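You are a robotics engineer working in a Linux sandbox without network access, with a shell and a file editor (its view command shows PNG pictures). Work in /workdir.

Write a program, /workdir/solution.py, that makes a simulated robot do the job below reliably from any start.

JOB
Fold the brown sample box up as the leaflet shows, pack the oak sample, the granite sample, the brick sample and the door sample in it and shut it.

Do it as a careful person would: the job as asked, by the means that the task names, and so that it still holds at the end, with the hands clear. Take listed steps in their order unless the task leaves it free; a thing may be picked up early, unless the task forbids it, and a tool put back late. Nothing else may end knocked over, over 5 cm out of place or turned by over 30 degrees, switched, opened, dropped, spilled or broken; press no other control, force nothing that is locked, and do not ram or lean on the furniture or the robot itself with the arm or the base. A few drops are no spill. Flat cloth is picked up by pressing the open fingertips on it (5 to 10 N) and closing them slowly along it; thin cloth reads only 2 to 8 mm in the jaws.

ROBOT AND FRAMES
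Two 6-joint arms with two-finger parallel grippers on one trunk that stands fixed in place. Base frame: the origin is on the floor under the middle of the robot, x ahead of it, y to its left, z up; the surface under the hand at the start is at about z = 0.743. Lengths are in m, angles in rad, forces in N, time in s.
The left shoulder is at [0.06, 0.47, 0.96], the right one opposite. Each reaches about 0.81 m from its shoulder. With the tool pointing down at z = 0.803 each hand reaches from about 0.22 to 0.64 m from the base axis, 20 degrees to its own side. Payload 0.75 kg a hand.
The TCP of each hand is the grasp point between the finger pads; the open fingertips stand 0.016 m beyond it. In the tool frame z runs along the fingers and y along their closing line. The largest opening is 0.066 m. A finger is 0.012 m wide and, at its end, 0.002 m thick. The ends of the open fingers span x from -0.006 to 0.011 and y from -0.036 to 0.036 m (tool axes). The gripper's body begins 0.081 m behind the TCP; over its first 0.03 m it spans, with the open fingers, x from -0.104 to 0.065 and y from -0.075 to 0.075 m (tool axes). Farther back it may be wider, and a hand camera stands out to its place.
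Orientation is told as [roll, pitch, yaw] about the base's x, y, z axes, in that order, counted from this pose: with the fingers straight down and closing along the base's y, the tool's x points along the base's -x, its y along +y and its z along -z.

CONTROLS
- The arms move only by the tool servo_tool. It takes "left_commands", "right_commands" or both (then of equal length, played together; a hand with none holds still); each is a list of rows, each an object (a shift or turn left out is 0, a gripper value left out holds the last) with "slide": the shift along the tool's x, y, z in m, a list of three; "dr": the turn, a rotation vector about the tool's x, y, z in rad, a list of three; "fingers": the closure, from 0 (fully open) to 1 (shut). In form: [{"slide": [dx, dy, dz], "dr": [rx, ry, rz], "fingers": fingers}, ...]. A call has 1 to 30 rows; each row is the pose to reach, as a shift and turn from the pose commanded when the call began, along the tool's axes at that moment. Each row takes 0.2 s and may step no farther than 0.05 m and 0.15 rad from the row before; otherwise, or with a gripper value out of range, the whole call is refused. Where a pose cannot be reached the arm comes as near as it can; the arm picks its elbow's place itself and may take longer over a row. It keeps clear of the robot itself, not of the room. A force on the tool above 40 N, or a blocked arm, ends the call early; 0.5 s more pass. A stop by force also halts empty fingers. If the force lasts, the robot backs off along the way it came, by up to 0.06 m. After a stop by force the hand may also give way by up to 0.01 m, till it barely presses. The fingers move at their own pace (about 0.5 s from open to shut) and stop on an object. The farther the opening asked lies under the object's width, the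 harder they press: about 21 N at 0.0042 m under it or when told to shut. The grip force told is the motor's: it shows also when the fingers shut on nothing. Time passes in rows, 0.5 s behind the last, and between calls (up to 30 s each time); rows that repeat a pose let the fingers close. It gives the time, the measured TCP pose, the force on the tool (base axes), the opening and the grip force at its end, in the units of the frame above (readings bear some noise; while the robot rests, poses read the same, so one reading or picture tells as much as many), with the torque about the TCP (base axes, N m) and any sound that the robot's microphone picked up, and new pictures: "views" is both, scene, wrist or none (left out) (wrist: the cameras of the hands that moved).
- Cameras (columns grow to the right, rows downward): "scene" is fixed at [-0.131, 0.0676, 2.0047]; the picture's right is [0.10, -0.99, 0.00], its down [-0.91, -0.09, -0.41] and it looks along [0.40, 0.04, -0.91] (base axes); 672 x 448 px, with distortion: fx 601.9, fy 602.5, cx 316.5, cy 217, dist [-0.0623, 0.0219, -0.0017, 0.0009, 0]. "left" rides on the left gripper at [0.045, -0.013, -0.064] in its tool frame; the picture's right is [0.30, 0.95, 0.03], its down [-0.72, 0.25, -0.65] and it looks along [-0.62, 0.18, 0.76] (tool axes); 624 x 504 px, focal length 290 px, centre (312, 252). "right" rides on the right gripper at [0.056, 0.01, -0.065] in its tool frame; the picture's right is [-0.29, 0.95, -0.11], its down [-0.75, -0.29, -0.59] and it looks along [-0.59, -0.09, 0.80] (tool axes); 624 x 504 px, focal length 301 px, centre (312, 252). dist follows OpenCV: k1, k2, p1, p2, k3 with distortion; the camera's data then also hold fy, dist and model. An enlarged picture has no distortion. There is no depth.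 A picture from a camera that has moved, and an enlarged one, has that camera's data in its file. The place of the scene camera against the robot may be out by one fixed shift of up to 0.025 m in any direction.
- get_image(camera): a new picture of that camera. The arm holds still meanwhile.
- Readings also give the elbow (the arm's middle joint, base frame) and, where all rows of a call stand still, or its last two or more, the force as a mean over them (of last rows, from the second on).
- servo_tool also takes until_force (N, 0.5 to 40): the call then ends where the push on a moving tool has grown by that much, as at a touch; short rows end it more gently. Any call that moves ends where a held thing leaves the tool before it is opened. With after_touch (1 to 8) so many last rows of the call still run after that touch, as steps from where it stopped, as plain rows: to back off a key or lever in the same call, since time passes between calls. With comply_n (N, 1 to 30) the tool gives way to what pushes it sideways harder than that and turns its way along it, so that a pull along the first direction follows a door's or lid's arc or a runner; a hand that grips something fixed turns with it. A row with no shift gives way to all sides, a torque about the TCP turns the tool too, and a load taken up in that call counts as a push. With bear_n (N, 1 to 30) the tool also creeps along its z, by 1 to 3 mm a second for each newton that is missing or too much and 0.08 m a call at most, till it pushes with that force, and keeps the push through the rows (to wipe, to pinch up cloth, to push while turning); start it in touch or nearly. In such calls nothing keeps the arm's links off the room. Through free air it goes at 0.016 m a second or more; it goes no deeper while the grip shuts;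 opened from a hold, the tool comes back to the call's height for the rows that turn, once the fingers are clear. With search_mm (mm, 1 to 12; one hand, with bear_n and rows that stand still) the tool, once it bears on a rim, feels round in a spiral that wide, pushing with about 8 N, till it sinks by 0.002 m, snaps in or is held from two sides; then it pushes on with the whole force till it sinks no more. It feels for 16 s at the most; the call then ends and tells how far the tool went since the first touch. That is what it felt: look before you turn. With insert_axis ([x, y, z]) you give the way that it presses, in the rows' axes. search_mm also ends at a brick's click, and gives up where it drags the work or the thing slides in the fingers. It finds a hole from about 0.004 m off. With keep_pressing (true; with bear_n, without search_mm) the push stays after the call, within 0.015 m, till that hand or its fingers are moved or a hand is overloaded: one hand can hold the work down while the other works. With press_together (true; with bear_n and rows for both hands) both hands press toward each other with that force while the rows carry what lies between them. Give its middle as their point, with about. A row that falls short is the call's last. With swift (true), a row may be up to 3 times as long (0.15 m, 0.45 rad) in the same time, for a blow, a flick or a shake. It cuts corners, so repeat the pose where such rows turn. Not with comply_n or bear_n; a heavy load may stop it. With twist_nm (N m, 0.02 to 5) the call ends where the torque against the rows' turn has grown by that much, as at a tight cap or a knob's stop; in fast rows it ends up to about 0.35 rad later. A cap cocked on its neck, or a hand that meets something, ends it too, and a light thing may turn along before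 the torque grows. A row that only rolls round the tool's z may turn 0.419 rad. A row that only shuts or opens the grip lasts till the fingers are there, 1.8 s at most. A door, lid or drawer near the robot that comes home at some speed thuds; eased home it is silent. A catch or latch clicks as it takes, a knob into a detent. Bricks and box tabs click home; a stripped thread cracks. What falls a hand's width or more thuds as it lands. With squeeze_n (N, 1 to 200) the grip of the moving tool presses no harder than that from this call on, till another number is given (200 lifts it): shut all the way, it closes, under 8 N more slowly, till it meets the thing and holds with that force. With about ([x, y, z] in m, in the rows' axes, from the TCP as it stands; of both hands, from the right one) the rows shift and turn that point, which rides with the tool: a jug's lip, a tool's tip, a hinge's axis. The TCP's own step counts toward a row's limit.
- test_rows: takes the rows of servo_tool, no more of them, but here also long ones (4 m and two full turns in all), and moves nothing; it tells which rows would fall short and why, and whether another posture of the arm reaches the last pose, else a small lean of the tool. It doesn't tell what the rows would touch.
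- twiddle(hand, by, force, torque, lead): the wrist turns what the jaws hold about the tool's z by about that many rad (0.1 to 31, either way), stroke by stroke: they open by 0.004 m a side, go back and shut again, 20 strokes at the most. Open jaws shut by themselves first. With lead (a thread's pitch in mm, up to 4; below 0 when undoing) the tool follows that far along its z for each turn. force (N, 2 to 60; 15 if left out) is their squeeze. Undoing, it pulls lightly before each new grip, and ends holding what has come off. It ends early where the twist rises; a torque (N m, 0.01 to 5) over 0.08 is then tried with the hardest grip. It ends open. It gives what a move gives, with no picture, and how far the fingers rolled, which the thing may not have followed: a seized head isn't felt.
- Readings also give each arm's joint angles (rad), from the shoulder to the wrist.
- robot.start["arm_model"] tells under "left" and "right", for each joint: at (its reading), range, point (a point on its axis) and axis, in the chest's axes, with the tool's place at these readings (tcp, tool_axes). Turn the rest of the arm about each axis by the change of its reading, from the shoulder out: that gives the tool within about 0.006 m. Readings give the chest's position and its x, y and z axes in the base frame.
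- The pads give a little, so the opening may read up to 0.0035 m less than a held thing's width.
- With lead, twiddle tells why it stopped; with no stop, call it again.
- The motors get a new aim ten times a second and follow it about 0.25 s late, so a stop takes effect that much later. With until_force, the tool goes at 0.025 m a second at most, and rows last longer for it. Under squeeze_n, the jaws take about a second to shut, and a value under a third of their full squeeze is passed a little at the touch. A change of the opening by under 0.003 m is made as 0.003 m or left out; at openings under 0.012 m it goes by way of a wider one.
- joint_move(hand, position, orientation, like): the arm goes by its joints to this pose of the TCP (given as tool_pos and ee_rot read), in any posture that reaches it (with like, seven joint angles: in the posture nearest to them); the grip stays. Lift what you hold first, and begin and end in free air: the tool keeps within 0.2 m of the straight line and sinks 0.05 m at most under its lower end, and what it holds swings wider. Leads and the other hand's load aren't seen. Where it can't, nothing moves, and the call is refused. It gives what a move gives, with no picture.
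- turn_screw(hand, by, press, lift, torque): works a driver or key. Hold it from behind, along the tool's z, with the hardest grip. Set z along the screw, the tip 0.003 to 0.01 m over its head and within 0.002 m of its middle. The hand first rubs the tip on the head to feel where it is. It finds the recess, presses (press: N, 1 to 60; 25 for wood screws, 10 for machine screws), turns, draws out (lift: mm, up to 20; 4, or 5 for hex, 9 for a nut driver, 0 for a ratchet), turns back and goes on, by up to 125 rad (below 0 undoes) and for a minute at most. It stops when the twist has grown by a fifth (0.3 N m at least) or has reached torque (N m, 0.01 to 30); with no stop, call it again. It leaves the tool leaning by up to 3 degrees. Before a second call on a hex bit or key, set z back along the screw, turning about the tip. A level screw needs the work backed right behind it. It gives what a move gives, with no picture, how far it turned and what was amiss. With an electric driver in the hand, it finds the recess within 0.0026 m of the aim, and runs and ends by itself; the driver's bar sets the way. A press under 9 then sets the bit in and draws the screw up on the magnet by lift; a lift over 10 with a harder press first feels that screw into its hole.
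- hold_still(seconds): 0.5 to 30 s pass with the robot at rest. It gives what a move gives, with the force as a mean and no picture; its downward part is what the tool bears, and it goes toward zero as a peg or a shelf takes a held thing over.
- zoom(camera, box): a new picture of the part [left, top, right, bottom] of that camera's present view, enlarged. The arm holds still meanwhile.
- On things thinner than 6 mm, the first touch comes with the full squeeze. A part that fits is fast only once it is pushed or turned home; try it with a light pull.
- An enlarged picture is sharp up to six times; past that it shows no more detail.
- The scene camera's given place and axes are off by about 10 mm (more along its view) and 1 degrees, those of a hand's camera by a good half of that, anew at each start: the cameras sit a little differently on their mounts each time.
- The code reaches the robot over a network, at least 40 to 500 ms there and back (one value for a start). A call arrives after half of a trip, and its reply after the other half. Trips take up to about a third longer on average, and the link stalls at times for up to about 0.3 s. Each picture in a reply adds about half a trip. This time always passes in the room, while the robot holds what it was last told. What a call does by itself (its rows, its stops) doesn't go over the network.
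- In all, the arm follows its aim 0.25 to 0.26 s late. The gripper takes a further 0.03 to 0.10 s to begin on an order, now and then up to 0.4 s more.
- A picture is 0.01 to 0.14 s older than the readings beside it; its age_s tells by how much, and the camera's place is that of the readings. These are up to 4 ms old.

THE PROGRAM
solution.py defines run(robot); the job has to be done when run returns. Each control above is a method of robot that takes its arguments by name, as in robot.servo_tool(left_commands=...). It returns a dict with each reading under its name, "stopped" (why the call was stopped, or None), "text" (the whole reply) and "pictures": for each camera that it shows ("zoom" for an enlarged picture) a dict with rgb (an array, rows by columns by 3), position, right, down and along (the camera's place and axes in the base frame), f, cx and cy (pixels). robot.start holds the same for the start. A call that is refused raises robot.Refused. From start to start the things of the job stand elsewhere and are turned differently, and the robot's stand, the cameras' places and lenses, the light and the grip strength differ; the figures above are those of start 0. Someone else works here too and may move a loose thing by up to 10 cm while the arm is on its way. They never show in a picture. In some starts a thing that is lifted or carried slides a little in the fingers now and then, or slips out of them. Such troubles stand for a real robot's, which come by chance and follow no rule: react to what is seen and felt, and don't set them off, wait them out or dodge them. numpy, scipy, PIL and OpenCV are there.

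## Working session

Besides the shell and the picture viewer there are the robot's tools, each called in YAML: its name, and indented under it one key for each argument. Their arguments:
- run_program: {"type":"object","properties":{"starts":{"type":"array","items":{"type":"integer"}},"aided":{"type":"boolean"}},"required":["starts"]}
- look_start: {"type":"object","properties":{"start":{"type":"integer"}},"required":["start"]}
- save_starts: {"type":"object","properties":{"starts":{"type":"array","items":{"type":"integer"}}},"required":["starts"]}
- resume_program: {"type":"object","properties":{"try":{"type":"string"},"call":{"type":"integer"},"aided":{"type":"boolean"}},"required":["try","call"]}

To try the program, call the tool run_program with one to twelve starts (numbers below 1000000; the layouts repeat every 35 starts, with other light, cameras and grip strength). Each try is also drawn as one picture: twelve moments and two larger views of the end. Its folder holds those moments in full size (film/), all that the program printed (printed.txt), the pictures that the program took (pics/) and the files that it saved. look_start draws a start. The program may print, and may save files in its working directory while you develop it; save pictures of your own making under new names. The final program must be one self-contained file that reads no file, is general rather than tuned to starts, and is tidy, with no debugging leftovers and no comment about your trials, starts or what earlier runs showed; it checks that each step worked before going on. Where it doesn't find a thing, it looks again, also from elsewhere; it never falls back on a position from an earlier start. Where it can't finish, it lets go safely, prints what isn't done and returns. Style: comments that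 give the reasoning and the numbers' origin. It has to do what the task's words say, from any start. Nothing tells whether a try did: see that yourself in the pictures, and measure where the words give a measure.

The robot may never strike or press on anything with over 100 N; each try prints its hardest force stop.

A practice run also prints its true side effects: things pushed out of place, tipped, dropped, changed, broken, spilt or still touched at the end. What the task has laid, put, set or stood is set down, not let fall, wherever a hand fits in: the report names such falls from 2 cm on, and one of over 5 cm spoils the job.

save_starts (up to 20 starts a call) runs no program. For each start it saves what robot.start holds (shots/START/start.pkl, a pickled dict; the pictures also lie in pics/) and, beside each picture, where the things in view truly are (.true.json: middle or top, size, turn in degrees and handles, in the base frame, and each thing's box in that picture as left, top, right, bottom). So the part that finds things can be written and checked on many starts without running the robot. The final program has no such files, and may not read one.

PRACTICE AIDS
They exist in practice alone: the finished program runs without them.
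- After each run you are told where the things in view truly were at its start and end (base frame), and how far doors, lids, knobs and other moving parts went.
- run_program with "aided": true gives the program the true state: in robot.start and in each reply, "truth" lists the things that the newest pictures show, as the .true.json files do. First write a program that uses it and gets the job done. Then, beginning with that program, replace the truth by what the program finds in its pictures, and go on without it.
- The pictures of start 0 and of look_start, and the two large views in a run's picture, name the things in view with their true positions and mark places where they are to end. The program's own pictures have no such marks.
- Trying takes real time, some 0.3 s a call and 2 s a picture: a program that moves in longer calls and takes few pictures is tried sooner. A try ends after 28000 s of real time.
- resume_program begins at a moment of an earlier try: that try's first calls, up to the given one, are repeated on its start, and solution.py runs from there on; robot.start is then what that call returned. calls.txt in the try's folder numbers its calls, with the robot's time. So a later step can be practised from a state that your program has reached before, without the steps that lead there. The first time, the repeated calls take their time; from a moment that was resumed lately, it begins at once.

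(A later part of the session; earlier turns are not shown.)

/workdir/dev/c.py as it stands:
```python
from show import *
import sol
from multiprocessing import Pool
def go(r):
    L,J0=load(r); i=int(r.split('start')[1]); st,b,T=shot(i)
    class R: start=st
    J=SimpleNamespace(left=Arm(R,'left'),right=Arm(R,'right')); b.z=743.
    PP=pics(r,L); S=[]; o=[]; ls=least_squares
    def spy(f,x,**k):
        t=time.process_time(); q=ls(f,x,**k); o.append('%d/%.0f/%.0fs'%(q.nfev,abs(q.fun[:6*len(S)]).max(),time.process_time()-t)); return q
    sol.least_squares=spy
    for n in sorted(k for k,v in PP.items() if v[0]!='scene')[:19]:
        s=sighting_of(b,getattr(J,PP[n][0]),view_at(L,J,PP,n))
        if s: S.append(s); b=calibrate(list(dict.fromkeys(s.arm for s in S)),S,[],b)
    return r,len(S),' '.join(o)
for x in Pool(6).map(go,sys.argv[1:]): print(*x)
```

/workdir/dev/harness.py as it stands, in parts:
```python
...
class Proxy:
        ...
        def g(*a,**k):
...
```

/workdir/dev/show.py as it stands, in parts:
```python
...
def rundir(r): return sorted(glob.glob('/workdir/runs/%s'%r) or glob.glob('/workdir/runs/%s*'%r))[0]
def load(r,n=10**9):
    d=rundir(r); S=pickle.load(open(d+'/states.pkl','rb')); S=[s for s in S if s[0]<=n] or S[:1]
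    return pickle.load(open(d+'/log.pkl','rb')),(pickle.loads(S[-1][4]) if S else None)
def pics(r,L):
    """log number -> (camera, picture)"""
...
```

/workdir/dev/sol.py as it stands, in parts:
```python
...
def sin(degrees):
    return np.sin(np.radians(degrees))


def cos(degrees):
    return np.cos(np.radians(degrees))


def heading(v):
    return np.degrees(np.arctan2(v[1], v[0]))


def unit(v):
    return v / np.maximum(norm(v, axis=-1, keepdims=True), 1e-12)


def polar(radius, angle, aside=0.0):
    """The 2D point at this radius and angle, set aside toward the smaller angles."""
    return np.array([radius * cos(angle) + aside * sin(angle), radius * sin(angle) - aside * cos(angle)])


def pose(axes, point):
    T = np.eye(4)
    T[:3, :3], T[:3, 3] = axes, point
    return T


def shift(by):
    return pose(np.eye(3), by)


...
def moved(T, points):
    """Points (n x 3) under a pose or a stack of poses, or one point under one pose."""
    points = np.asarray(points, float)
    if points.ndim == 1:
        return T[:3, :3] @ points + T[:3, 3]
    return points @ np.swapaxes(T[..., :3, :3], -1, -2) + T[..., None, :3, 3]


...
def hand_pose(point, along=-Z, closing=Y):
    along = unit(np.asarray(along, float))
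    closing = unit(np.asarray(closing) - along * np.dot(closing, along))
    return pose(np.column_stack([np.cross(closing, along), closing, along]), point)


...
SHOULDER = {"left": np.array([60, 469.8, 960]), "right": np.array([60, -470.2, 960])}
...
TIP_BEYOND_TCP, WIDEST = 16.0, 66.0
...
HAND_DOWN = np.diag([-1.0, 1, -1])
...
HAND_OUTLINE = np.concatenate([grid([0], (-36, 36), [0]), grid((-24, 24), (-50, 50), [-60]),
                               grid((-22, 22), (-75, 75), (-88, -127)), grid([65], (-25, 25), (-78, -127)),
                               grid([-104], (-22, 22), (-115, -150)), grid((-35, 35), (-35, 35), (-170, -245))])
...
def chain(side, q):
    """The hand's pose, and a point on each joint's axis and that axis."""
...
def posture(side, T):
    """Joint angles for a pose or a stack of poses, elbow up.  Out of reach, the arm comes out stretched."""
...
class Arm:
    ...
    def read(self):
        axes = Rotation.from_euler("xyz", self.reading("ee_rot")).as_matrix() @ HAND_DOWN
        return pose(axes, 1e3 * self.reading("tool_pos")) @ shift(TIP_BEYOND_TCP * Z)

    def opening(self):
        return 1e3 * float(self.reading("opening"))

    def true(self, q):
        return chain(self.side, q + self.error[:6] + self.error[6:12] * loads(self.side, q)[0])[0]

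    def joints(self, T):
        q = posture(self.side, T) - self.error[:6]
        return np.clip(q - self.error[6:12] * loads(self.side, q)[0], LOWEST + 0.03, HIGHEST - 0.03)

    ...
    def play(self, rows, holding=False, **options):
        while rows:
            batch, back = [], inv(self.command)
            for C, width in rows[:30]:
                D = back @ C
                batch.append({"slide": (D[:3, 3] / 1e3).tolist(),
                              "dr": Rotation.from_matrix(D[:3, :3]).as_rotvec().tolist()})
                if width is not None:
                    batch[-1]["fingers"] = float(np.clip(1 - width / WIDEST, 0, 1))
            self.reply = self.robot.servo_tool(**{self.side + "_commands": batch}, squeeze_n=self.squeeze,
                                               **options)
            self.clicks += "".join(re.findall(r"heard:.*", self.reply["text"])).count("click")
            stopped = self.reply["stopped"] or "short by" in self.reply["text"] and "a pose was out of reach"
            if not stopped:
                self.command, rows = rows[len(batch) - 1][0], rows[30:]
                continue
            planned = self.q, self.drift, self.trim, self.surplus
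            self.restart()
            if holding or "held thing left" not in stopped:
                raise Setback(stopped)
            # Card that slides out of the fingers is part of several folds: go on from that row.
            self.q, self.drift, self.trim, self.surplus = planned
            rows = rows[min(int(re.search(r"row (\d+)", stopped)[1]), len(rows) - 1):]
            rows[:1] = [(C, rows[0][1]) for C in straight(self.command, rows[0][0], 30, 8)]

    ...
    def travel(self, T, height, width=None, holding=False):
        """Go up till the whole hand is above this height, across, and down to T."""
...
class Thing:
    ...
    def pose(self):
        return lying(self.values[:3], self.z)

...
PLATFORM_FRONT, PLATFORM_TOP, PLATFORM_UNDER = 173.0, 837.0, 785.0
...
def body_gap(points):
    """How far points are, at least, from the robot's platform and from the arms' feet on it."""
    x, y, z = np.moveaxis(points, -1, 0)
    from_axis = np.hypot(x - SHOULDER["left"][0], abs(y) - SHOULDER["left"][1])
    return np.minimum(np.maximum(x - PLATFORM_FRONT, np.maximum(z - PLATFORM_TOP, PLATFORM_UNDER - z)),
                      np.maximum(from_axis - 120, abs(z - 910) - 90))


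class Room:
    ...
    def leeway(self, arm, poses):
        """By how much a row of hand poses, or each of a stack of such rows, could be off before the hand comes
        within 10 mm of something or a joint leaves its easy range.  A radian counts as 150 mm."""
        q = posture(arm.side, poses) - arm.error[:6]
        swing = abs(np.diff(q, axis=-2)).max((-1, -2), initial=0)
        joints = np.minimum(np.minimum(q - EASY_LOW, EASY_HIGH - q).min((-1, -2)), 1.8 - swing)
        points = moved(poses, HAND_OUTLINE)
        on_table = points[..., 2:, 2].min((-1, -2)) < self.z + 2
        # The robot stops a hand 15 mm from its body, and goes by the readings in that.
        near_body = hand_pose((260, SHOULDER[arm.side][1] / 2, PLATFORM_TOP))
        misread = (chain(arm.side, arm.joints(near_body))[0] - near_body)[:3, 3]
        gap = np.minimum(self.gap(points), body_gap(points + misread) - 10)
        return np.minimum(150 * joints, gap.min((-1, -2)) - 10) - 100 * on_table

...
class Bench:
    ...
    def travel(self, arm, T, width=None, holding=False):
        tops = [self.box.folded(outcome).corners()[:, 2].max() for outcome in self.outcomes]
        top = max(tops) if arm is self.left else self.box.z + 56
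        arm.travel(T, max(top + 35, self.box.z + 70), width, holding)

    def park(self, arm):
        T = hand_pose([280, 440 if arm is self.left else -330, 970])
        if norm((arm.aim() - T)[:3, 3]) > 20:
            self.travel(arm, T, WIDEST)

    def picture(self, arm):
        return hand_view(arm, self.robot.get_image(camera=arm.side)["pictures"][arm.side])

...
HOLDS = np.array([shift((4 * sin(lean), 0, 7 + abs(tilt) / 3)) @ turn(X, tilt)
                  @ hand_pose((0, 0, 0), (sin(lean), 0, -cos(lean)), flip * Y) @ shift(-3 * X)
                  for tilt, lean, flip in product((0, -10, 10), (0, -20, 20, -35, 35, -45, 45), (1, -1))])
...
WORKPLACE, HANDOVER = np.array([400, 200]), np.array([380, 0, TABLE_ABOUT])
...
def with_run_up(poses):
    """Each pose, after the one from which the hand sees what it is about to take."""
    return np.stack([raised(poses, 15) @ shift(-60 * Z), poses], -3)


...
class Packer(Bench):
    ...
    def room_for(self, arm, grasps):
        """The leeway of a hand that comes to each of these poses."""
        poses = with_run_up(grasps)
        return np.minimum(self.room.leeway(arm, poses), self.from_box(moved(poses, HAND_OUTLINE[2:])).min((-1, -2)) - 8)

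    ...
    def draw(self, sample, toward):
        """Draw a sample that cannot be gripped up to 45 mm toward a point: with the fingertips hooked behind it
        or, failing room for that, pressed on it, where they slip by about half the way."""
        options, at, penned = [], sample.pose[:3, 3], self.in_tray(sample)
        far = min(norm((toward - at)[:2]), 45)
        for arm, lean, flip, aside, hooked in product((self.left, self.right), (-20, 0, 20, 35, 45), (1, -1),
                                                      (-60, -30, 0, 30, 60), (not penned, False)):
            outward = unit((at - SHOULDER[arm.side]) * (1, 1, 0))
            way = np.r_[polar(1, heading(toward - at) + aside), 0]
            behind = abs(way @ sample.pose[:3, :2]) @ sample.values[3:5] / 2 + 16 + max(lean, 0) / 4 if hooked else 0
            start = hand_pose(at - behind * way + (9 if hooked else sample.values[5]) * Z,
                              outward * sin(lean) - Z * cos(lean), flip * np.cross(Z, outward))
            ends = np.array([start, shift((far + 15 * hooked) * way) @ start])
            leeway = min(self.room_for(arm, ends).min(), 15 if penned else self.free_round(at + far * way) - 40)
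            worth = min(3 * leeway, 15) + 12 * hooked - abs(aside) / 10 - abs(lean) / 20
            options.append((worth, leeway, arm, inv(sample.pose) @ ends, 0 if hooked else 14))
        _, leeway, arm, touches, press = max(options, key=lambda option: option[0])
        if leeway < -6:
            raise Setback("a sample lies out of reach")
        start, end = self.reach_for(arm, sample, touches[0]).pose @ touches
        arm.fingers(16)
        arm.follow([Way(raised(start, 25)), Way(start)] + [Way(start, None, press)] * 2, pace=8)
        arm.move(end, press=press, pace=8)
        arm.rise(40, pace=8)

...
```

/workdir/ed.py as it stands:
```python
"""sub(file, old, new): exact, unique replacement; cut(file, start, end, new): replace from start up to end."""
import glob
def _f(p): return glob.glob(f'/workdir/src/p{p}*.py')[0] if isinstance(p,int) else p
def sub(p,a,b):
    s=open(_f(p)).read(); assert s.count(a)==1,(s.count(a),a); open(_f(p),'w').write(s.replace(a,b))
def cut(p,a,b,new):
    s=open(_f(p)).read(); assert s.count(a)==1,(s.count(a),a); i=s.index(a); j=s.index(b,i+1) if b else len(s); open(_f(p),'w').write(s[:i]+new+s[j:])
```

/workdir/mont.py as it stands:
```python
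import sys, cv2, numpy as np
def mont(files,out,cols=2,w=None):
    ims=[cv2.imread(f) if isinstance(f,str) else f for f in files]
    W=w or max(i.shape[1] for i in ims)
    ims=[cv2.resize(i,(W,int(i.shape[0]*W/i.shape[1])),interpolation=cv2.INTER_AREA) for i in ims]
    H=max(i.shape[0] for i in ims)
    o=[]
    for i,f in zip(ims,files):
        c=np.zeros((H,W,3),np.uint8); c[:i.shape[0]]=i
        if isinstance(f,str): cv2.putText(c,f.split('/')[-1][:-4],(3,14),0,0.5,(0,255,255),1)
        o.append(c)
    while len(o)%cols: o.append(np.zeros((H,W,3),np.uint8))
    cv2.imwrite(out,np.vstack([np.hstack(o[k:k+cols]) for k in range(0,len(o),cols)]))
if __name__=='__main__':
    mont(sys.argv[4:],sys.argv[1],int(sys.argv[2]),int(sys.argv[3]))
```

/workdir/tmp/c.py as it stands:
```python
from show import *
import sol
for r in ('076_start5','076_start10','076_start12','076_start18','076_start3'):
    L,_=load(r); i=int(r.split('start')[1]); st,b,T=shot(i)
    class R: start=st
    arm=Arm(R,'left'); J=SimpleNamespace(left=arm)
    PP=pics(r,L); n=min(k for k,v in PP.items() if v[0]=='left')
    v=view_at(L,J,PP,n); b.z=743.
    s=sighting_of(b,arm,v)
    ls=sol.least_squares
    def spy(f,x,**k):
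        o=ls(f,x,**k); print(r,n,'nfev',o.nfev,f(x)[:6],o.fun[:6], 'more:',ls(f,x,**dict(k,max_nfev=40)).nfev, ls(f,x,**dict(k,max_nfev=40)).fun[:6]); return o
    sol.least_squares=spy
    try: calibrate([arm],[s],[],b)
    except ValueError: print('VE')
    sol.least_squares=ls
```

```bash
cd /workdir && sed -i 's/        s=sighting_of(b,getattr(J,PP\[n\]\[0\]),view_at(L,J,PP,n))/        try: s=sighting_of(b,getattr(J,PP[n][0]),view_at(L,J,PP,n))\n        except Setback: s=None/; s/Pool(6)/Pool(2)/' dev/c.py; ./py dev/c.py 076_start2 076_start15 076_start8 076_start4
cat > tmp/d.py <<'E'
from show import *
for r,n in (('076_start15',752),):
    L,J=load(r,n); s=min(J.room.samples,key=lambda s:s.values[0]); print(s.values,J.box.z, PLATFORM_FRONT,PLATFORM_TOP,PLATFORM_UNDER)
    for arm in (J.left,J.right):
        near_body = hand_pose((260, SHOULDER[arm.side][1] / 2, PLATFORM_TOP))
        print('misread',(chain(arm.side, arm.joints(near_body))[0] - near_body)[:3, 3])
        print('holds',J.room_for(arm,s.pose@HOLDS).round())
    at=s.pose[:3,3]; toward=HANDOVER; far=45; o=[]
    for arm, lean, flip, aside, hooked in product((J.left, J.right), (-45,-35,-20, 0, 20, 35, 45), (1, -1),(-60, -30, 0, 30, 60), (True, False)):
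            outward = unit((at - SHOULDER[arm.side]) * (1, 1, 0))
            way = np.r_[polar(1, heading(toward - at) + aside), 0]
            behind = abs(way @ s.pose[:3, :2]) @ s.values[3:5] / 2 + 16 + max(lean, 0) / 4 if hooked else 0
            start = hand_pose(at - behind * way + (9 if hooked else s.values[5]) * Z,
                              outward * sin(lean) - Z * cos(lean), flip * np.cross(Z, outward))
            ends = np.array([start, shift((far + 15 * hooked) * way) @ start])
            P=with_run_up(ends); 
            o.append((J.room_for(arm, ends).min(),arm.side,lean,flip,aside,hooked,body_gap(moved(P,HAND_OUTLINE)).min(-1).round().ravel(),body_gap(moved(P,HAND_OUTLINE)).argmin(-1).ravel()))
    for x in sorted(o,key=lambda x:-x[0])[:30:3]: print(*x)
E
cp tmp/d.py dev/d.py; ./py dev/d.py; grep -n -A6 "draw" runs/075_start15/log.txt | cut -c1-150 | head -30;  grep -n -A6 "draw" runs/075_start18/log.txt | cut -c1-150 | head -30
```

```text
076_start2 16 12/0/0s 8/1/0s 8/2/0s 5/4/0s 4/4/0s 3/4/0s 4/4/0s 4/5/0s 10/5/1s 3/5/1s 4/5/1s 6/5/1s 4/5/1s 3/5/0s 3/5/1s 3/5/1s
076_start15 19 13/0/0s 6/0/0s 6/2/0s 7/2/0s 4/3/0s 4/3/0s 4/2/0s 3/3/0s 3/3/0s 3/3/0s 14/3/2s 8/3/2s 6/3/1s 4/3/1s 4/3/1s 4/3/1s 3/3/1s 4/4/1s 3/4/1s
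076_start8 19 12/0/0s 7/1/0s 7/2/0s 6/2/0s 5/4/0s 4/4/0s 3/4/0s 4/4/0s 3/4/0s 4/5/0s 14/5/2s 5/5/1s 5/5/1s 4/5/1s 3/5/1s 3/5/1s 3/5/1s 4/5/1s 3/5/1s
076_start4 19 21/0/0s 8/0/0s 9/1/0s 6/2/0s 4/3/0s 4/3/0s 3/3/0s 4/4/0s 3/3/0s 3/3/0s 11/3/1s 6/3/1s 5/3/1s 5/3/1s 3/3/1s 3/3/1s 3/3/1s 3/3/1s 3/3/1s
[ 239.7 -122.8   97.2   71.4   46.4   20.5] 738.5516597108659 173.0 837.0 785.0
misread [-4.9  7.9 -3.2]
holds [ -31.  -31.  -39.  -38.  -31.  -31.  -35.  -38.  -33.  -34.  -43.  -38.  -38.  -39.  -38.  -38.  -41.  -43.  -39.  -38. -671.  -39.  -39.  -42. -103.  -90.  -40.  -39.  -31.  -31.  -25.  -23.  -31.  -31.  -30.  -29.
  -33.  -34.  -33.  -32.  -38.  -38.]
misread [-10.   -4.   -4.7]
holds [ -28.  -28.  -42.  -40.  -32.  -31.  -34.  -37.  -30.  -33.  -44.  -40.  -32.  -32.  -39.  -39.  -39.  -41.  -41.  -39.  -44.  -41.  -41.  -44.  -41.  -45. -638.  -41.  -13.  -13.  -27.  -25.  -18.  -17.  -35.  -34.
  -18.  -18.  -36.  -37.  -19.  -19.]
-11.04187838076105 right -45 1 60 True [51. 32. 46. 20.] [12 12 12 12]
-12.423448521831006 right -20 1 0 False [44. 12. 65. 38.] [ 1 12  5 12]
-14.997794244978195 right -35 1 -30 False [47. 15. 75. 59.] [ 8 12 12 12]
-16.317518479675414 right -35 1 60 True [55. 25. 44. 14.] [ 5 12  5 12]
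-17.936780807001355 right -35 1 60 False [47. 15. 42.  7.] [ 8 12  1 12]
-18.73039854763266 right 0 1 0 False [35. 10. 57. 24.] [ 1 12  5 12]
-26.014644734501758 left 20 1 -60 False [26. -3. 43. 23.] [ 0 10  4 10]
-26.014644734501758 left 20 1 30 False [26. -3. 41. -3.] [ 0 10  0 10]
-27.25464513057645 left 20 1 60 False [26. -3. 18. -3.] [ 0 10  0 10]
-27.49392240870361 right 20 1 -60 False [25. -3. 42. 19.] [ 1 12  5 12]
```

```bash
cd /workdir && cat > dev/d.py <<'E'
from show import *
rows=[]
for d in sorted(glob.glob('/workdir/runs/0[67]*')):
    try: L=pickle.load(open(d+'/log.pkl','rb'))
    except Exception: continue
    for side in ('left','right'):
        best=None
        for e in L:
            if side+'_tool_pos' not in e: continue
            T=pose(Rotation.from_euler("xyz", e[side+'_ee_rot']).as_matrix() @ HAND_DOWN,1e3*np.array(e[side+'_tool_pos']))@shift(16*Z)
            P=moved(T,HAND_OUTLINE); g=body_gap(P); k=g.argmin()
            C=e['st'][side][0]@shift(16*Z) if 'st' in e else T
            st='short by' in e['text'] or 'itself' in e['text'] or bool(e['stopped'])
            if g[k]<22 and st and e['st'][side][4]: print('STOP',d[14:],side,e['n'],'%.0f'%g[k],HAND_OUTLINE[k],P[k].round(),[l for l in e['text'].split('\n') if 'short' in l or 'stop' in l][0][:170])
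            if best is None or g[k]<best[0]: best=(g[k],d[14:],side,e['n'],HAND_OUTLINE[k],P[k].round(),e[side+'_opening'])
        if best and best[0]<19: rows.append(best)
for r in sorted(rows,key=lambda r:r[0])[:14]: print('%.0f'%r[0],*r[1:])
E
./py dev/d.py | cut -c1-260 | awk 'NR<=12 || !/^STOP/'; grep -n -B1 -A4 "take.*-1[25][0-9]\." runs/075_start15/log.txt runs/075_start18/log.txt | cut -c18-170 | head -40
```

```text
STOP 074_start12 left 319 19 [-22.  75. -88.] [192. 335. 835.] stops so far: 1, the hardest at 48 N
STOP 074_start5 left 186 12 [-22.  75. -88.] [185. 375. 834.] stops so far: 1, the hardest at 50 N
STOP 074_start5 left 201 11 [-22.  75. -88.] [184. 377. 834.] stops so far: 2, the hardest at 57 N
STOP 074_start5 left 216 11 [-22.  75. -88.] [184. 376. 834.] stops so far: 3, the hardest at 57 N
STOP 074_start5 left 231 11 [-22.  75. -88.] [184. 376. 834.] stops so far: 4, the hardest at 57 N
STOP 074_start5 left 247 12 [-22.  75. -88.] [185. 375. 834.] stops so far: 5, the hardest at 57 N
STOP 075_start18 right 824 15 [ 24.  50. -60.] [ 183. -173.  852.] right hand out of reach, approached as far as the arm can: row 3 (row 3: the arm would meet the robot's body; short by 0.005 m and 0.0 rad)
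STOP 075_start18 right 846 17 [ 24.  50. -60.] [ 183. -173.  854.] right hand out of reach, approached as far as the arm can: row 1 (row 1: the arm would meet the robot's body; short by 0.003 m and 0.0 rad)
STOP 075_start18 right 869 15 [ 24.  50. -60.] [ 183. -171.  852.] right hand out of reach, approached as far as the arm can: row 2 (row 2: the arm would meet the robot's body; short by 0.008 m and 0.0 rad)
STOP 075_start18 right 891 16 [ 24.  50. -60.] [ 183. -171.  853.] right hand out of reach, approached as far as the arm can: row 2 (row 2: the arm would meet the robot's body; short by 0.008 m and 0.0 rad)
STOP 075_start18 right 913 18 [ 0. 36.  0.] [ 191. -151.  795.] right hand out of reach, approached as far as the arm can: row 1 (row 1: the arm would meet the robot's body; short by 0.005 m and 0.0 rad)
STOP 075_start18 right 935 17 [ 24.  50. -60.] [ 182. -173.  854.] right hand out of reach, approached as far as the arm can: row 2 (row 2: the arm would meet the robot's body; short by 0.009 m and 0.0 rad)
1 074_start0 left 296 [-22.  75. -88.] [174. 366. 835.] 0.0019
10 075_start0 left 330 [-22.  75. -88.] [183. 373. 843.] 0.0281
10 074_start5 left 183 [-22.  75. -88.] [183. 374. 839.] 0.066
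11 075_start5 left 229 [-22.  75. -88.] [184. 376. 841.] 0.066
13 075_start16 left 388 [-22.  75. -88.] [186. 350. 833.] 0.0278
14 075_start1 right 1069 [  65.   25. -127.] [178.  48. 851.] 0.0072
15 075_start15 right 697 [ 22.  75. -88.] [ 181. -149.  852.] 0.0457
15 075_start18 right 824 [ 24.  50. -60.] [ 183. -173.  852.] 0.0659
17 062_start5 left 18 [ 0. 36.  0.] [190. 619. 852.] 0.066
log.txt-123-688 1741s   fetch right [ 238. -123.   97.] [ 3.  0. 10.]
log.txt:124:688 1741s    take right [ 238. -123.   97.] [ 3.  0. 10.]
log.txt-125-697 1762s    carry right [290. -37. 748.]
log.txt-126-708 1777s   lay_in_tray [290. -40.  90.] [3. 0. 7.]
log.txt-127-708 1777s    take left [290. -40.  90.] [3. 0. 7.]
log.txt-128-715 1797s    carry left [514. 244. 748.]

log.txt-142-815 2103s   fetch right [ 228. -154.   76.] [ 3.  0. 10.]
log.txt:143:815 2103s    take right [ 228. -154.   76.] [ 3.  0. 10.]
log.txt-144-824 2120s     ! right hand out of reach, approached as far as the arm can: row 3 (row 3: the arm would meet the robot's body; short by 0.005 
log.txt-145-824 2120s     SETBACK in take a pose was out of reach
log.txt-146-824 2120s  let_go 
log.txt-147-832 2142s  look 395 219 0.5 (d10,3,-1 t0) n273 0.92 F4

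log.txt-153-842 2178s   fetch right [ 229. -155.   77.] [ 3.  0. 10.]
log.txt:154:842 2178s    take right [ 229. -155.   77.] [ 3.  0. 10.]
log.txt-155-846 2186s     ! right hand out of reach, approached as far as the arm can: row 1 (row 1: the arm would meet the robot's body; short by 0.003 
log.txt-156-847 2188s     SETBACK in take the fingers have not got hold of a sample
log.txt-157-847 2188s  let_go 
log.txt-158-855 2208s  look 395 218 0.4 (d10,2,-1 t0) lfe=86/90 n270 0.93 F4

log.txt-164-865 2245s   fetch right [ 228. -154.   77.] [ 3.  0. 10.]
log.txt:165:865 2245s    take right [ 228. -154.   77.] [ 3.  0. 10.]
log.txt-166-869 2254s     ! right hand out of reach, approached as far as the arm can: row 2 (row 2: the arm would meet the robot's body; short by 0.008 
log.txt-167-869 2254s     SETBACK in take a pose was out of reach
log.txt-168-869 2254s  let_go 
log.txt-169-877 2274s  look 395 218 0.5 (d10,2,-1 t0) n278 0.92 F6

log.txt-175-887 2311s   fetch right [ 229. -154.   77.] [ 3.  0. 10.]
log.txt:176:887 2311s    take right [ 229. -154.   77.] [ 3.  0. 10.]
log.txt-177-891 2319s     ! right hand out of reach, approached as far as the arm can: row 2 (row 2: the arm would meet the robot's body; short by 0.008 
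log.txt-178-891 2319s     SETBACK in take a pose was out of reach
log.txt-179-891 2319s  let_go 
log.txt-180-899 2340s  look 395 219 0.5 (d10,3,-1 t0) n277 0.95 F5

log.txt-186-909 2376s   fetch right [ 229. -154.   78.] [ 3.  0. 10.]
log.txt:187:909 2376s    take right [ 229. -154.   78.] [ 3.  0. 10.]
log.txt-188-913 2385s     ! right hand out of reach, approached as far as the arm can: row 1 (row 1: the arm would meet the robot's body; short by 0.005 
log.txt-189-913 2385s     SETBACK in take a pose was out of reach
log.txt-190-913 2385s  let_go 
```

```bash
cd /workdir && cat > tmp/e.py <<'E'
from ed import *
sub(6,'''        misread = (chain(arm.side, arm.joints(near_body))[0] - near_body)[:3, 3]
        gap = np.minimum(self.gap(points), body_gap(points + misread) - 10)
''','''        misread = chain(arm.side, arm.joints(near_body))[0] @ inv(near_body)
        away = poses[..., None, :3, 3] - near_body[:3, 3]
        gap = np.minimum(self.gap(points), body_gap(moved(misread, points - away) + away) - 10)
''')
sub(9,'''        for arm, lean, flip, aside, hooked in product((self.left, self.right), (-20, 0, 20, 35, 45), (1, -1),
                                                      (-60, -30, 0, 30, 60), (not penned, False)):
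            outward = unit((at - SHOULDER[arm.side]) * (1, 1, 0))
''','''        for arm, swing, lean, flip, aside, hooked in product((self.left, self.right), range(0, 360, 30), (0, 20, 35, 45),
                                                             (1, -1), range(-60, 61, 30), {not penned, False}):
            outward = np.r_[polar(1, heading(at - SHOULDER[arm.side]) + swing), 0]
''')
sub(9,'''+ 16 + max(lean, 0) / 4 if hooked else 0''','''+ 16 + lean / 4 if hooked else 0''')
sub(9,'''- abs(lean) / 20''','''- lean / 20''')
E
PYTHONPATH=. python3 tmp/e.py; cat > dev/d.py <<'E'
from show import *
for r,ns in (('076_start2',[841]),('076_start3',[704]),('076_start6',[868,897,926])):
    L,J=load(r); txt=open(rundir(r)+'/log.txt').read().split('\n')
    for n in ns:
        k=[i for i,l in enumerate(txt) if l.startswith('%d '%n) and 'SETBACK' in l][0]
        print(r); print('\n'.join(l[:130] for l in txt[k-2:k]))
        side='left' if 'left' in txt[k-1] else 'right'; a=getattr(J,side)
        for e in L:
            if n-3<=e['n']<=n and 'left_opening' in e:
                a.reply=e; print('  ',e['n'],a.at()[:3,3]-J.box.z*Z,a.true(e['st'][side][1])[:3,3]-J.box.z*Z,'%.1f'%a.opening(),e[side+'_ft_force'],e[side+'_grasp_force'])
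E
./py dev/d.py; sed -n '/^85[0-9] /,/^9[56][0-9] /p' runs/076_start6/log.txt | cut -c1-140 | grep -v False
```

```text
076_start2
831 2129s   lay_in_tray [350.   0.   0.] [-3.  0.  7.]
831 2129s    take left [350.   0.   0.] [-3.  0.  7.]
   838 [345.    6.7  32.3] [347.1   3.1  37. ] 65.9 [-3.0, 5.0, 1.3] 0.1
   839 [348.3   2.4  36.8] [347.1   3.1  37. ] 65.9 [-1.3, 2.8, 1.9] 0.1
   840 [348.1   2.2   7.1] [347.1   3.1   7. ] 65.9 [0.1, -0.6, 1.7] 0.1
   841 [346.7   4.6   3.5] [347.1   3.1   7. ] 0.0 [-1.0, 1.5, 1.8] 24.9
076_start3
699 1806s   lay_in_tray [319. -33. 158.] [-3.  0.  7.]
699 1806s    take left [319. -33. 158.] [-3.  0.  7.]
   702 [321.2 -36.6  36.4] [321.4 -36.3  37. ] 66.1 [1.3, -0.8, 1.7] 0.0
   703 [321.1 -36.6   7.6] [321.4 -36.3   7. ] 66.1 [0.4, -1.7, 2.4] 0.0
   704 [320.4 -35.7   4.3] [321.4 -36.3   7. ] 0.0 [-0.3, 1.0, 1.1] 22.4
076_start6
855 2060s   lay_elsewhere [ 531. -144.   94.] 
855 2060s    take right [ 531. -144.   94.] [-3.  0.  7.]
   865 [ 538.4 -138.8   35.8] [ 530.5 -143.7   37. ] 65.6 [7.8, 4.0, -2.6] 0.0
   866 [ 537.9 -137.9   35.8] [ 530.5 -143.7   37. ] 65.6 [6.6, 4.6, -3.0] 0.2
   867 [ 536.7 -138.    17. ] [ 530.5 -143.7    7. ] 66.0 [-4.4, -4.1, 19.1] 0.3
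   868 [ 535.7 -132.4   16.8] [ 530.5 -143.7    7. ] 0.0 [-1.8, -0.2, 15.9] 22.5
076_start6
885 2141s   lay_elsewhere [ 564. -136.   93.] 
885 2141s    take right [ 564. -136.   93.] [-1.  0.  6.]
   894 [ 569.2 -140.5   33.8] [ 562.6 -146.1   34.2] 66.0 [9.2, 4.4, -1.5] 0.1
   895 [ 569.4 -141.1   32.9] [ 562.6 -146.1   34.2] 66.0 [9.5, 4.1, -2.3] 0.1
   896 [ 575.  -131.4   18.3] [ 562.2 -135.9    6. ] 66.0 [-10.6, -7.8, 14.7] 0.4
   897 [ 571.8 -122.9   17.5] [ 562.2 -135.9    6. ] 0.0 [-10.1, -5.5, 12.7] 20.6
076_start6
914 2215s   lay_elsewhere [ 579. -130.   93.] 
914 2215s    take right [ 579. -130.   93.] [-0.  0.  5.]
   923 [ 582.4 -144.1   29.7] [ 576.8 -147.8   29.8] 66.0 [5.0, 2.4, -3.6] 0.1
   924 [ 583.  -144.7   29. ] [ 576.8 -147.8   29.8] 66.0 [7.0, 2.9, -1.8] 0.1
   925 [ 590.9 -127.3   18.8] [ 576.1 -130.6    5.3] 66.0 [-9.4, -8.0, 16.5] 0.0
   926 [ 586.  -116.1   17.9] [ 576.1 -130.6    5.3] 0.0 [-1.4, -0.6, 9.8] 20.7
855 2060s    look 408 219 -0.5 (d2,-4,-1 t0) n318 0.94 F8
855 2060s    tray [-37. -25.] 1.00
855 2060s  pack 4
855 2060s   lay_elsewhere [ 531. -144.   94.] 
855 2060s    take right [ 531. -144.   94.] [-3.  0.  7.]
868 2085s     SETBACK in take the fingers have not got hold of a sample
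868 2085s  let_go 
875 2105s  look 408 220 -0.6 (d2,-3,-1 t0) n320 0.96 F6
875 2105s  pack 4
875 2105s   find_samples 
884 2137s    sample [ 563.5 -136.5   93.3   67.6   46.8   20.5] 124 0.98 True grani d[ 2. -5.] -1 size[69. 48. 20.]
885 2141s   lay_elsewhere [ 564. -136.   93.] 
885 2141s    take right [ 564. -136.   93.] [-1.  0.  6.]
897 2159s     SETBACK in take the fingers have not got hold of a sample
897 2159s  let_go 
904 2180s  look 408 219 -0.5 (d2,-4,-1 t0) n321 0.94 F5
904 2180s  pack 4
904 2180s   find_samples 
913 2211s    sample [ 578.5 -130.5   93.1   67.6   46.5   20.5] 125 0.98 True grani d[ 2. -6.] 0 size[69. 48. 20.]
914 2215s   lay_elsewhere [ 579. -130.   93.] 
914 2215s    take right [ 579. -130.   93.] [-0.  0.  5.]
926 2233s     SETBACK in take the fingers have not got hold of a sample
926 2233s  let_go 
933 2254s  look 408 219 -0.5 (d2,-4,-1 t0) n340 0.93 F5
933 2254s  pack 4
933 2254s   find_samples 
942 2286s    sample [ 591.4 -121.3   92.7   68.1   46.5   20.5] 126 0.98 True grani d[ 2. -6.] -0 size[69. 48. 20.]
943 2290s   lay_elsewhere [ 591. -121.   93.] 
943 2290s    take right [ 591. -121.   93.] [-1. -0.  9.]
955 2307s    carry right [391.  19. 758.]
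```

```bash
cd /workdir && cat > dev/d.py <<'E'
from show import *
L,J=load('076_start6'); side='right'; a=J.right
for e in L:
    if (856<=e['n']<=868 or 942<=e['n']<=960) and 'left_opening' in e and e['st'][side][4]:
        a.reply=e; C,q,dr=e['st'][side][:3]; qr=posture(side,a.read()); qc=posture(side,C@shift(16*Z))
        print('  ',e['n'],'read-aim',((qr-q)*1e3).round(),'cmd-read',((qc-qr)*1e3).round(),e[side+'_ft_force'])
E
./py dev/d.py; sed -n '/^841 /,/^87[0-9] /p' runs/076_start2/log.txt | cut -c1-140 | grep  True;  sed -n '/^704 /,/^73[0-9] /p' runs/076_start3/log.txt | cut -c1-140 | grep  True; grep -h "moved\|omeone" runs/076_start[23]/*.txt | head
```

```text
   857 read-aim [  11.   67. -100.   -9.   50.   10.] cmd-read [  -46. -1288.  1413.    -5.  -153. -1540.] [-8.4, -5.6, 0.6]
   859 read-aim [  10.   59. -107.   -9.   54.    6.] cmd-read [ -14. -125.   67.   -5.   39.  -17.] [1.5, 1.5, 1.3]
   860 read-aim [  4.  43. -81.  -3.  28.   7.] cmd-read [ -2. -49.  78. -11. -31.  -4.] [6.1, 3.2, -2.4]
   861 read-aim [  4.  43. -81.  -3.  28.   6.] cmd-read [ -11. -100.   98.   -1.  -51.   -9.] [5.9, 4.7, -2.3]
   862 read-aim [ -5.  44. -81.   8.  28.  -5.] cmd-read [  -7. -101.   98.  -10.  -52.   -5.] [8.3, 6.0, -2.1]
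   863 read-aim [ -2.  34. -62.   3.  12.  -4.] cmd-read [-13. -90.  79.  -2. -36. -12.] [9.7, 6.1, -0.6]
   864 read-aim [ -0.  34. -62.  -1.  12.  -0.] cmd-read [-10. -90.  79.  -5. -36. -11.] [6.6, 4.8, -1.6]
   865 read-aim [ -0.  34. -62.  -1.  12.  -0.] cmd-read [ -8. -90.  79.  -9. -36.  -7.] [7.8, 4.0, -2.6]
   866 read-aim [  1.  34. -63.  -2.  13.   1.] cmd-read [ -9. -91.  80.  -7. -36.  -8.] [6.6, 4.6, -3.0]
   867 read-aim [  1.  16. -67.   2.  40. -12.] cmd-read [  -9. -118.   69.   -9.   -4.    5.] [-4.4, -4.1, 19.1]
   868 read-aim [  9.  22. -77.   5.  38.  -3.] cmd-read [-16. -40.  92. -13. -52.  -4.] [-1.8, -0.2, 15.9]
   943 read-aim [ 24.  40. -25.   5. -11.  19.] cmd-read [ 174.  421. -575.  412.  -39.  560.] [3.8, 3.1, -0.2]
   944 read-aim [ 11.  38. -54.   2.  19.  11.] cmd-read [   81. -1186.  1163.  -300.   293. -1286.] [1.6, 1.6, 2.2]
   946 read-aim [ 16.  41. -59.  -5.  18.  23.] cmd-read [ -40. -131.   71.    7.   55.  -44.] [-6.8, -3.0, 1.2]
   947 read-aim [  3.  34. -36.  -2.  -5.   7.] cmd-read [ -1. -40.  19.   6.   0.  -4.] [9.2, 4.9, -2.6]
   948 read-aim [ -2.  21. -30.   6.  -6.  -1.] cmd-read [-12. -68.  47.   2. -17. -19.] [7.7, 3.9, -2.4]
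   949 read-aim [ -2.  20. -30.   7.  10.  -5.] cmd-read [-14. -77.  47.   3. -28. -18.] [2.4, 2.0, -2.7]
   950 read-aim [ -2.  20. -37.  -7.   9.   1.] cmd-read [-13. -77.  54.  11. -21. -23.] [4.7, 2.8, -1.3]
   951 read-aim [ -1.  20. -36.  -2.  -2.   0.] cmd-read [-12. -77.  53.  -1. -20. -17.] [5.7, 2.6, -1.6]
   952 read-aim [  0.  20. -33.   1.  -5.  -1.] cmd-read [-10. -77.  50.   3. -19. -17.] [8.5, 3.9, -2.2]
   953 read-aim [  2.  20. -36.  -6.   6.  10.] cmd-read [-11. -77.  53.  12. -29. -28.] [-1.8, -1.3, -1.4]
   954 read-aim [  4.  37. -62.  -0.  15.  10.] cmd-read [ -26. -180.  153.    6.  -18.  -36.] [-7.8, -4.1, 0.9]
   955 read-aim [  6.  40. -67.  -1.  16.  13.] cmd-read [-10. -55.  59.   4. -32. -22.] [-2.7, -1.2, 1.3]
   956 read-aim [ 10.  42. -53.   2.  16.   5.] cmd-read [-387.  153. -237.  -54.    1.  149.] [-1.9, -2.1, -0.7]
   957 read-aim [  3.  32. -37.  -5.   1.  10.] cmd-read [ -1. -38.  32.   9.  -7. -15.] [4.5, 4.6, -4.7]
   958 read-aim [ -2.  28. -35.  -4.   3.  -0.] cmd-read [ -6. -77.  52.   6. -25. -10.] [3.4, 3.0, -4.2]
   959 read-aim [ -1.  28. -37.  -5.   6.  -1.] cmd-read [ -9. -83.  54.  11. -28. -19.] [2.7, 2.6, -4.3]
   960 read-aim [ -1.  26. -37.   5.  -3.  -1.] cmd-read [ -8. -81.  54.   6. -21. -19.] [4.5, 4.5, -3.7]
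856 2207s    sample [ 561.7 -105.2   -1.3   65.1   44.9   20.4] 178 1.00 True door  d[4. 3.] 1 size[65. 44. 18.]
856 2207s    sample [282.3   0.3  -0.1  70.3  44.9  20.5] 93 0.99 True brick d[1. 1.] -0 size[68. 44. 21.]
856 2207s    sample [ 302.  -160.2   74.1   73.8   49.7   20.5] 72 0.94 True oak s d[2. 1.] 0 size[73. 47. 20.]
718 1864s    sample [ 387.7 -167.5   -7.1   75.3   46.7   20.5] 167 0.95 True oak s d[-4. -1.] -1 size[74. 47. 22.]
718 1864s    sample [293.8  57.  154.6  56.7  38.1  20.5] 88 0.70 True grani d[-2.  4.] -0 size[60. 42. 21.]
718 1864s    sample [ 251.3 -117.5  153.1   70.4   44.4   20.5] 111 1.00 True brick d[-5.  2.] -1 size[68. 44. 19.]
718 1864s    sample [492.2  19.3 161.3  67.1  45.6  20.5] 59 0.95 True door  d[-3. -2.] -1 size[67. 46. 18.]
```

```bash
cd /workdir && cat > dev/d.py <<'E'
from show import *
for r in ('076_start6','076_start8','076_start4'):
  L,J=load(r)
  for side in ('right','left'):
    a=getattr(J,side); o=[]
    for e in L:
        if 'left_opening' in e and 'st' in e and e['st'][side][4]==0 and e['call']=='servo_tool':
            a.reply=e; C,q,dr=e['st'][side][:3]; C=C@shift(16*Z); R=a.read()
            if norm(a.true(q)[:3,3]-[280,-330 if side=='right' else 440,970])<5:
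                s='%s %s'%((R-C)[:3,3].round().astype(int),(1e3*Rotation.from_matrix(R[:3,:3]@C[:3,:3].T).as_rotvec()).round().astype(int))
                if not o or o[-1][0]<e['n']-4 and o[-1][1]!=s: o.append([e['n'],s,e['n']])
                else: o[-1][0]=e['n']
    print(r,side,' '.join('%d:%s'%(x[2],re.sub(' +',' ',x[1].split(']')[0]+']')) for x in o[::max(1,len(o)//12)]))
E
./py dev/d.py
```

```text
076_start6 right 49:[ 1 -1 -3] 75:[ 0 2 -5] 286:[ 1 4 -5] 330:[ 1 6 -6] 465:[ 3 8 -5] 508:[ 3 8 -6] 789:[ 4 9 -7] 833:[ 5 9 -6] 872:[ 5 10 -8] 901:[ 5 9 -5] 930:[ 4 9 -9] 968:[ 3 10 -8] 1034:[ 5 10 -8]
076_start6 left 66:[-4 1 -7] 765:[ 0 1 -4] 807:[ 1 0 -3] 857:[-1 -1 -3] 877:[-1 1 -4] 906:[ 1 0 -4] 935:[ 1 1 -2]
076_start8 right 50:[ 0 0 -6] 75:[ 0 1 -4] 281:[ 2 3 -5] 314:[ 1 3 -5] 453:[ 3 5 -7] 491:[ 3 4 -5] 770:[ 4 5 -7] 816:[ 3 5 -6] 857:[ 4 6 -6] 899:[ 4 7 -7] 966:[ 5 6 -6]
076_start8 left 33:[ 0 -1 -3] 67:[ 0 -1 -3] 746:[-1 2 -4] 792:[ 1 1 -3] 838:[ 0 0 -4] 875:[-1 1 -5]
076_start4 right 50:[-1 2 -6] 76:[-1 1 -5] 292:[ 0 1 -6] 321:[ 1 3 -6] 453:[ 1 0 -6] 490:[ 0 3 -4] 747:[ 2 5 -5] 819:[ 3 5 -4] 855:[ 2 5 -5] 920:[ 3 5 -5]
076_start4 left 33:[-1 -1 -4] 67:[ 1 0 -4] 724:[ 0 -1 -4] 797:[ 0 0 -3] 833:[ 0 0 -4]
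```

```bash
cd /workdir && cat > dev/d.py <<'E'
from show import *
for d in sorted(glob.glob('/workdir/runs/07[3-6]*')):
  try: L,J=load(d[14:])
  except Exception: continue
  if J is None: continue
  out=[]
  for side in ('right','left'):
    a=getattr(J,side); o=[]
    for e in L:
        if 'left_opening' in e and 'st' in e and e['st'][side][4]==0 and e['call']=='servo_tool':
            a.reply=e; C,q,dr=e['st'][side][:3]; C=C@shift(16*Z); R=a.read()
            if norm(a.true(q)[:3,3]-[280,-330 if side=='right' else 440,970])<5:
                o.append([e['n'],(R-C)[:3,3].round().astype(int),(1e3*Rotation.from_matrix(R[:3,:3]@C[:3,:3].T).as_rotvec()).round().astype(int)])
    o=[x for x in o if x[0]>600]
    if o: out+=o[0]
  if out: print(d[14:],re.sub(' +',' ',' '.join(map(str,out))))
L,J=load('076_start6'); print([e['text'][:600] for e in L if e['n']==330])
E
./py dev/d.py
```

```text
073_start11 905 [ 2 5 -6] [ 4 12 2]
074_start1 601 [-1 1 -5] [-4 15 -3]
074_start12 601 [-1 3 -5] [1 9 3] 725 [ 1 -2 -3] [-4 21 2]
074_start14 602 [ 2 8 -6] [-11 6 4] 708 [ 1 0 -5] [ 6 11 -2]
074_start15 601 [ 1 3 -7] [-5 10 -1]
074_start7 601 [ 3 2 -6] [-5 17 3] 696 [ 1 0 -4] [2 4 0]
075_start0 601 [ 1 2 -6] [-2 18 -4] 809 [ 0 -1 -3] [ 1 8 -2]
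075_start1 601 [ 2 2 -7] [-7 12 0] 817 [ 1 -2 0] [ 3 8 -2]
075_start10 601 [ 2 2 -4] [-12 19 -3] 748 [ 1 0 -3] [5 9 5]
075_start15 602 [ 2 2 -6] [-12 12 -5] 690 [-1 0 -1] [ 2 12 -5]
075_start16 601 [ 1 4 -7] [-1 13 3] 809 [ 0 -1 -3] [ 3 10 -2]
075_start18 601 [-1 1 -5] [-7 10 0] 779 [ 0 -1 -2] [ 3 14 3]
076_start15 601 [ 3 6 -6] [ -4 12 -10] 758 [ 0 1 -3] [ 6 11 -2]
076_start2 602 [ 3 5 -4] [-6 29 -2] 809 [ 0 1 -3] [ 4 16 -4]
076_start3 601 [ 1 7 -6] [-8 13 -3] 711 [-1 0 -3] [ 2 15 -3]
076_start4 601 [ 0 3 -4] [-6 10 -3] 724 [ 0 -1 -4] [ 0 11 1]
076_start6 601 [ 3 8 -6] [-4 21 4] 765 [ 0 1 -4] [ 5 12 3]
076_start8 601 [ 3 4 -5] [-7 12 5] 746 [-1 2 -4] [ 2 17 0]
['t: 773.9\nleft_tool_pos: [0.398, 0.2435, 0.9547]\nleft_ee_rot: [-0.417, 0.569, -0.002]\nleft_ft_force: [-5.6, 1.5, -0.6]\nleft_mean force: [-4.89, 1.81, -0.47]\nleft_torque: [0.01, -0.08, 0.03]\nleft_opening: 0.066\nleft_grasp_force: 0.0\nleft_joint angles: [0.323, 0.424, 0.0, 1.487, 0.571, 1.635, 0.361]\nleft_elbow: [0.229, 0.4141, 1.2091]\nright_tool_pos: [0.2801, -0.3169, 0.9851]\nright_ee_rot: [0.063, 0.014, -0.086]\nright_ft_force: [2.9, 2.5, 0.6]\nright_mean force: [3.33, 2.14, 0.36]\nright_torque: [0.11, -0.04, 0.0]\nright_opening: 0.0656\nright_grasp_force: 0.0\nright_joint angles: [0.564, -0.283, 0.0,']
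```

```bash
cd /workdir && cat > tmp/e.py <<'E'
from ed import *
sub(7,'''            self.travel(arm, T, WIDEST)

    def picture''','''            self.travel(arm, T, WIDEST)
            arm.command_known = False  # The commanded pose of an idle arm wanders by up to 10 mm in time.

    def picture''')
E
PYTHONPATH=. python3 tmp/e.py; sed -n '/^93[0-9] /,/^100[0-9] /p' runs/076_start2/log.txt | cut -c1-140 | head -30; cat > dev/d.py <<'E'
from show import *
r='076_start2'; L,J=load(r,960); PP=pics(r,L)
ns=[n for n in sorted(PP) if 946<=n<=970]; print(ns)
ims=[cv2.resize(cv2.imread(PP[n][2]),None,fx=.6,fy=.6) for n in ns[:6]]
cv2.imwrite('tmp/o.png',np.vstack([np.hstack(ims[:3]),np.hstack(ims[3:6])]))
E
./py dev/d.py; cat src/p3_things.py | sed -n '/^class Thing/,$p'
```

```text
938 2376s   lay_in_tray [390.  60.  30.] [-3.  0.  7.]
938 2376s    take left [390.  60.  30.] [-3.  0.  7.]
945 2400s    carry left [344. 215. 760.]
946 2405s     STOP stopped in row 21 (left hand): the held thing left the tool; the commanded pose is now the measured one
946 2405s     SETBACK in carry stopped in row 21 (left hand): the held thing left the tool; the commanded pose is now the measured 
946 2405s  let_go 
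953 2418s  look 333 260 -40.0 (d-1,1,0 t0) n304 0.86 F9
953 2418s  pack 4
953 2418s   find_samples 
957 2426s    look 333 261 -40.0 (d-1,2,0 t0) n296 0.85 F3
957 2426s    tray [-65.  30.] 0.61
966 2456s    sample [395.5 152.1  46.6  66.8  45.   20.5] 53 0.65 True door  d[-8. 13.] 1 size[65. 44. 18.]
966 2456s    sample [ 739.5 -289.3  153.1   68.5   32.5   20.5] 42 0.70 False -
967 2460s   lay_in_tray [396. 152.  47.] [3. 0. 7.]
967 2460s    take left [396. 152.  47.] [3. 0. 7.]
969 2466s     SETBACK in take a sample is no longer where it was
969 2466s  let_go 
974 2480s  look 333 260 -40.0 (d-1,1,0 t0) n304 0.86 F5
974 2480s  pack 4
974 2480s   find_samples 
978 2488s    look 333 261 -39.9 (d-1,2,0 t0) n301 0.86 F2
978 2488s    tray [-66.  30.] 0.64
987 2518s    sample [395.7 152.2  47.   67.3  45.   20.5] 55 0.68 True door  d[-8. 13.] 1 size[65. 44. 18.]
987 2518s    sample [ 777.8 -308.4  155.4   66.9   34.4   20.5] 39 0.78 False -
987 2518s    sample [ 691.6 -284.6   -1.2   71.9   38.8   20.5] 21 0.33 False -
988 2522s   lay_in_tray [396. 152.  47.] [3. 0. 7.]
988 2522s    take left [396. 152.  47.] [3. 0. 7.]
990 2528s     SETBACK in take a sample is no longer where it was
990 2528s  let_go 
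995 2542s  look 333 261 -40.0 (d-1,2,0 t0) n308 0.86 F4
[951, 953, 955, 957, 960, 963, 966, 969]
class Thing:
    """Something on the table.  Its values are x, y and yaw, then whatever else its shape depends on."""

    def __init__(self, values, z):
        self.values, self.z = np.array(values, float), z

    @property
    def pose(self):
        return lying(self.values[:3], self.z)

    def changed(self, values):
        return type(self)(values, self.z)

    def corners(self):
        return moved(self.pose, np.concatenate(self.solids()))


class Box(Thing):
    """The box, with the angle of each crease; box[name] is that angle."""

    def __getitem__(self, name):
        return self.values[3 + CREASES.index(name)]

    def __setitem__(self, name, angle):
        self.values[3 + CREASES.index(name)] = angle

    def folded(self, angles):
        other = self.changed(self.values)
        for name, angle in angles.items():
            other[name] = angle
        return other

    def frames(self):
        frames = {None: np.eye(4)}
        for (name, panel), angle in zip(PANELS.items(), self.values[3:]):
            frames[name] = frames[panel.parent] @ turn(panel.crease[:3, 1], -angle, panel.crease[:3, 3])
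        return frames

    def crease(self, name):
        """The frame of a panel's crease, as it lies on the panel's parent."""
        return self.pose @ self.frames()[PANELS[name].parent] @ PANELS[name].crease

    def solids(self):
        return [moved(F, piece) for name, F in self.frames().items() if name for piece in PANELS[name].pieces]

    def part(self, name):
        """One panel as a thing by itself."""
        return SimpleNamespace(pose=self.pose, solids=lambda: [moved(self.frames()[name], PANELS[name].pieces[0])])


class Sample(Thing):
    """A sample, with its length, width and thickness."""

    USUAL = (68.0, 45.0, 20.5)

    def solids(self):
        return [grid((-0.5, 0.5), (-0.5, 0.5), (0, 1)) * self.values[3:]]


class Leaflet(Thing):
    """The leaflet; its frame lies in the middle of its foot, with x pointing under it."""

    def solids(self):
        return [np.array([(x, y, z) for x, z in ((0, 0), (LEAFLET_BACK, LEAFLET_UP))
                          for y in (-LEAFLET_HALF, LEAFLET_HALF)])]
```

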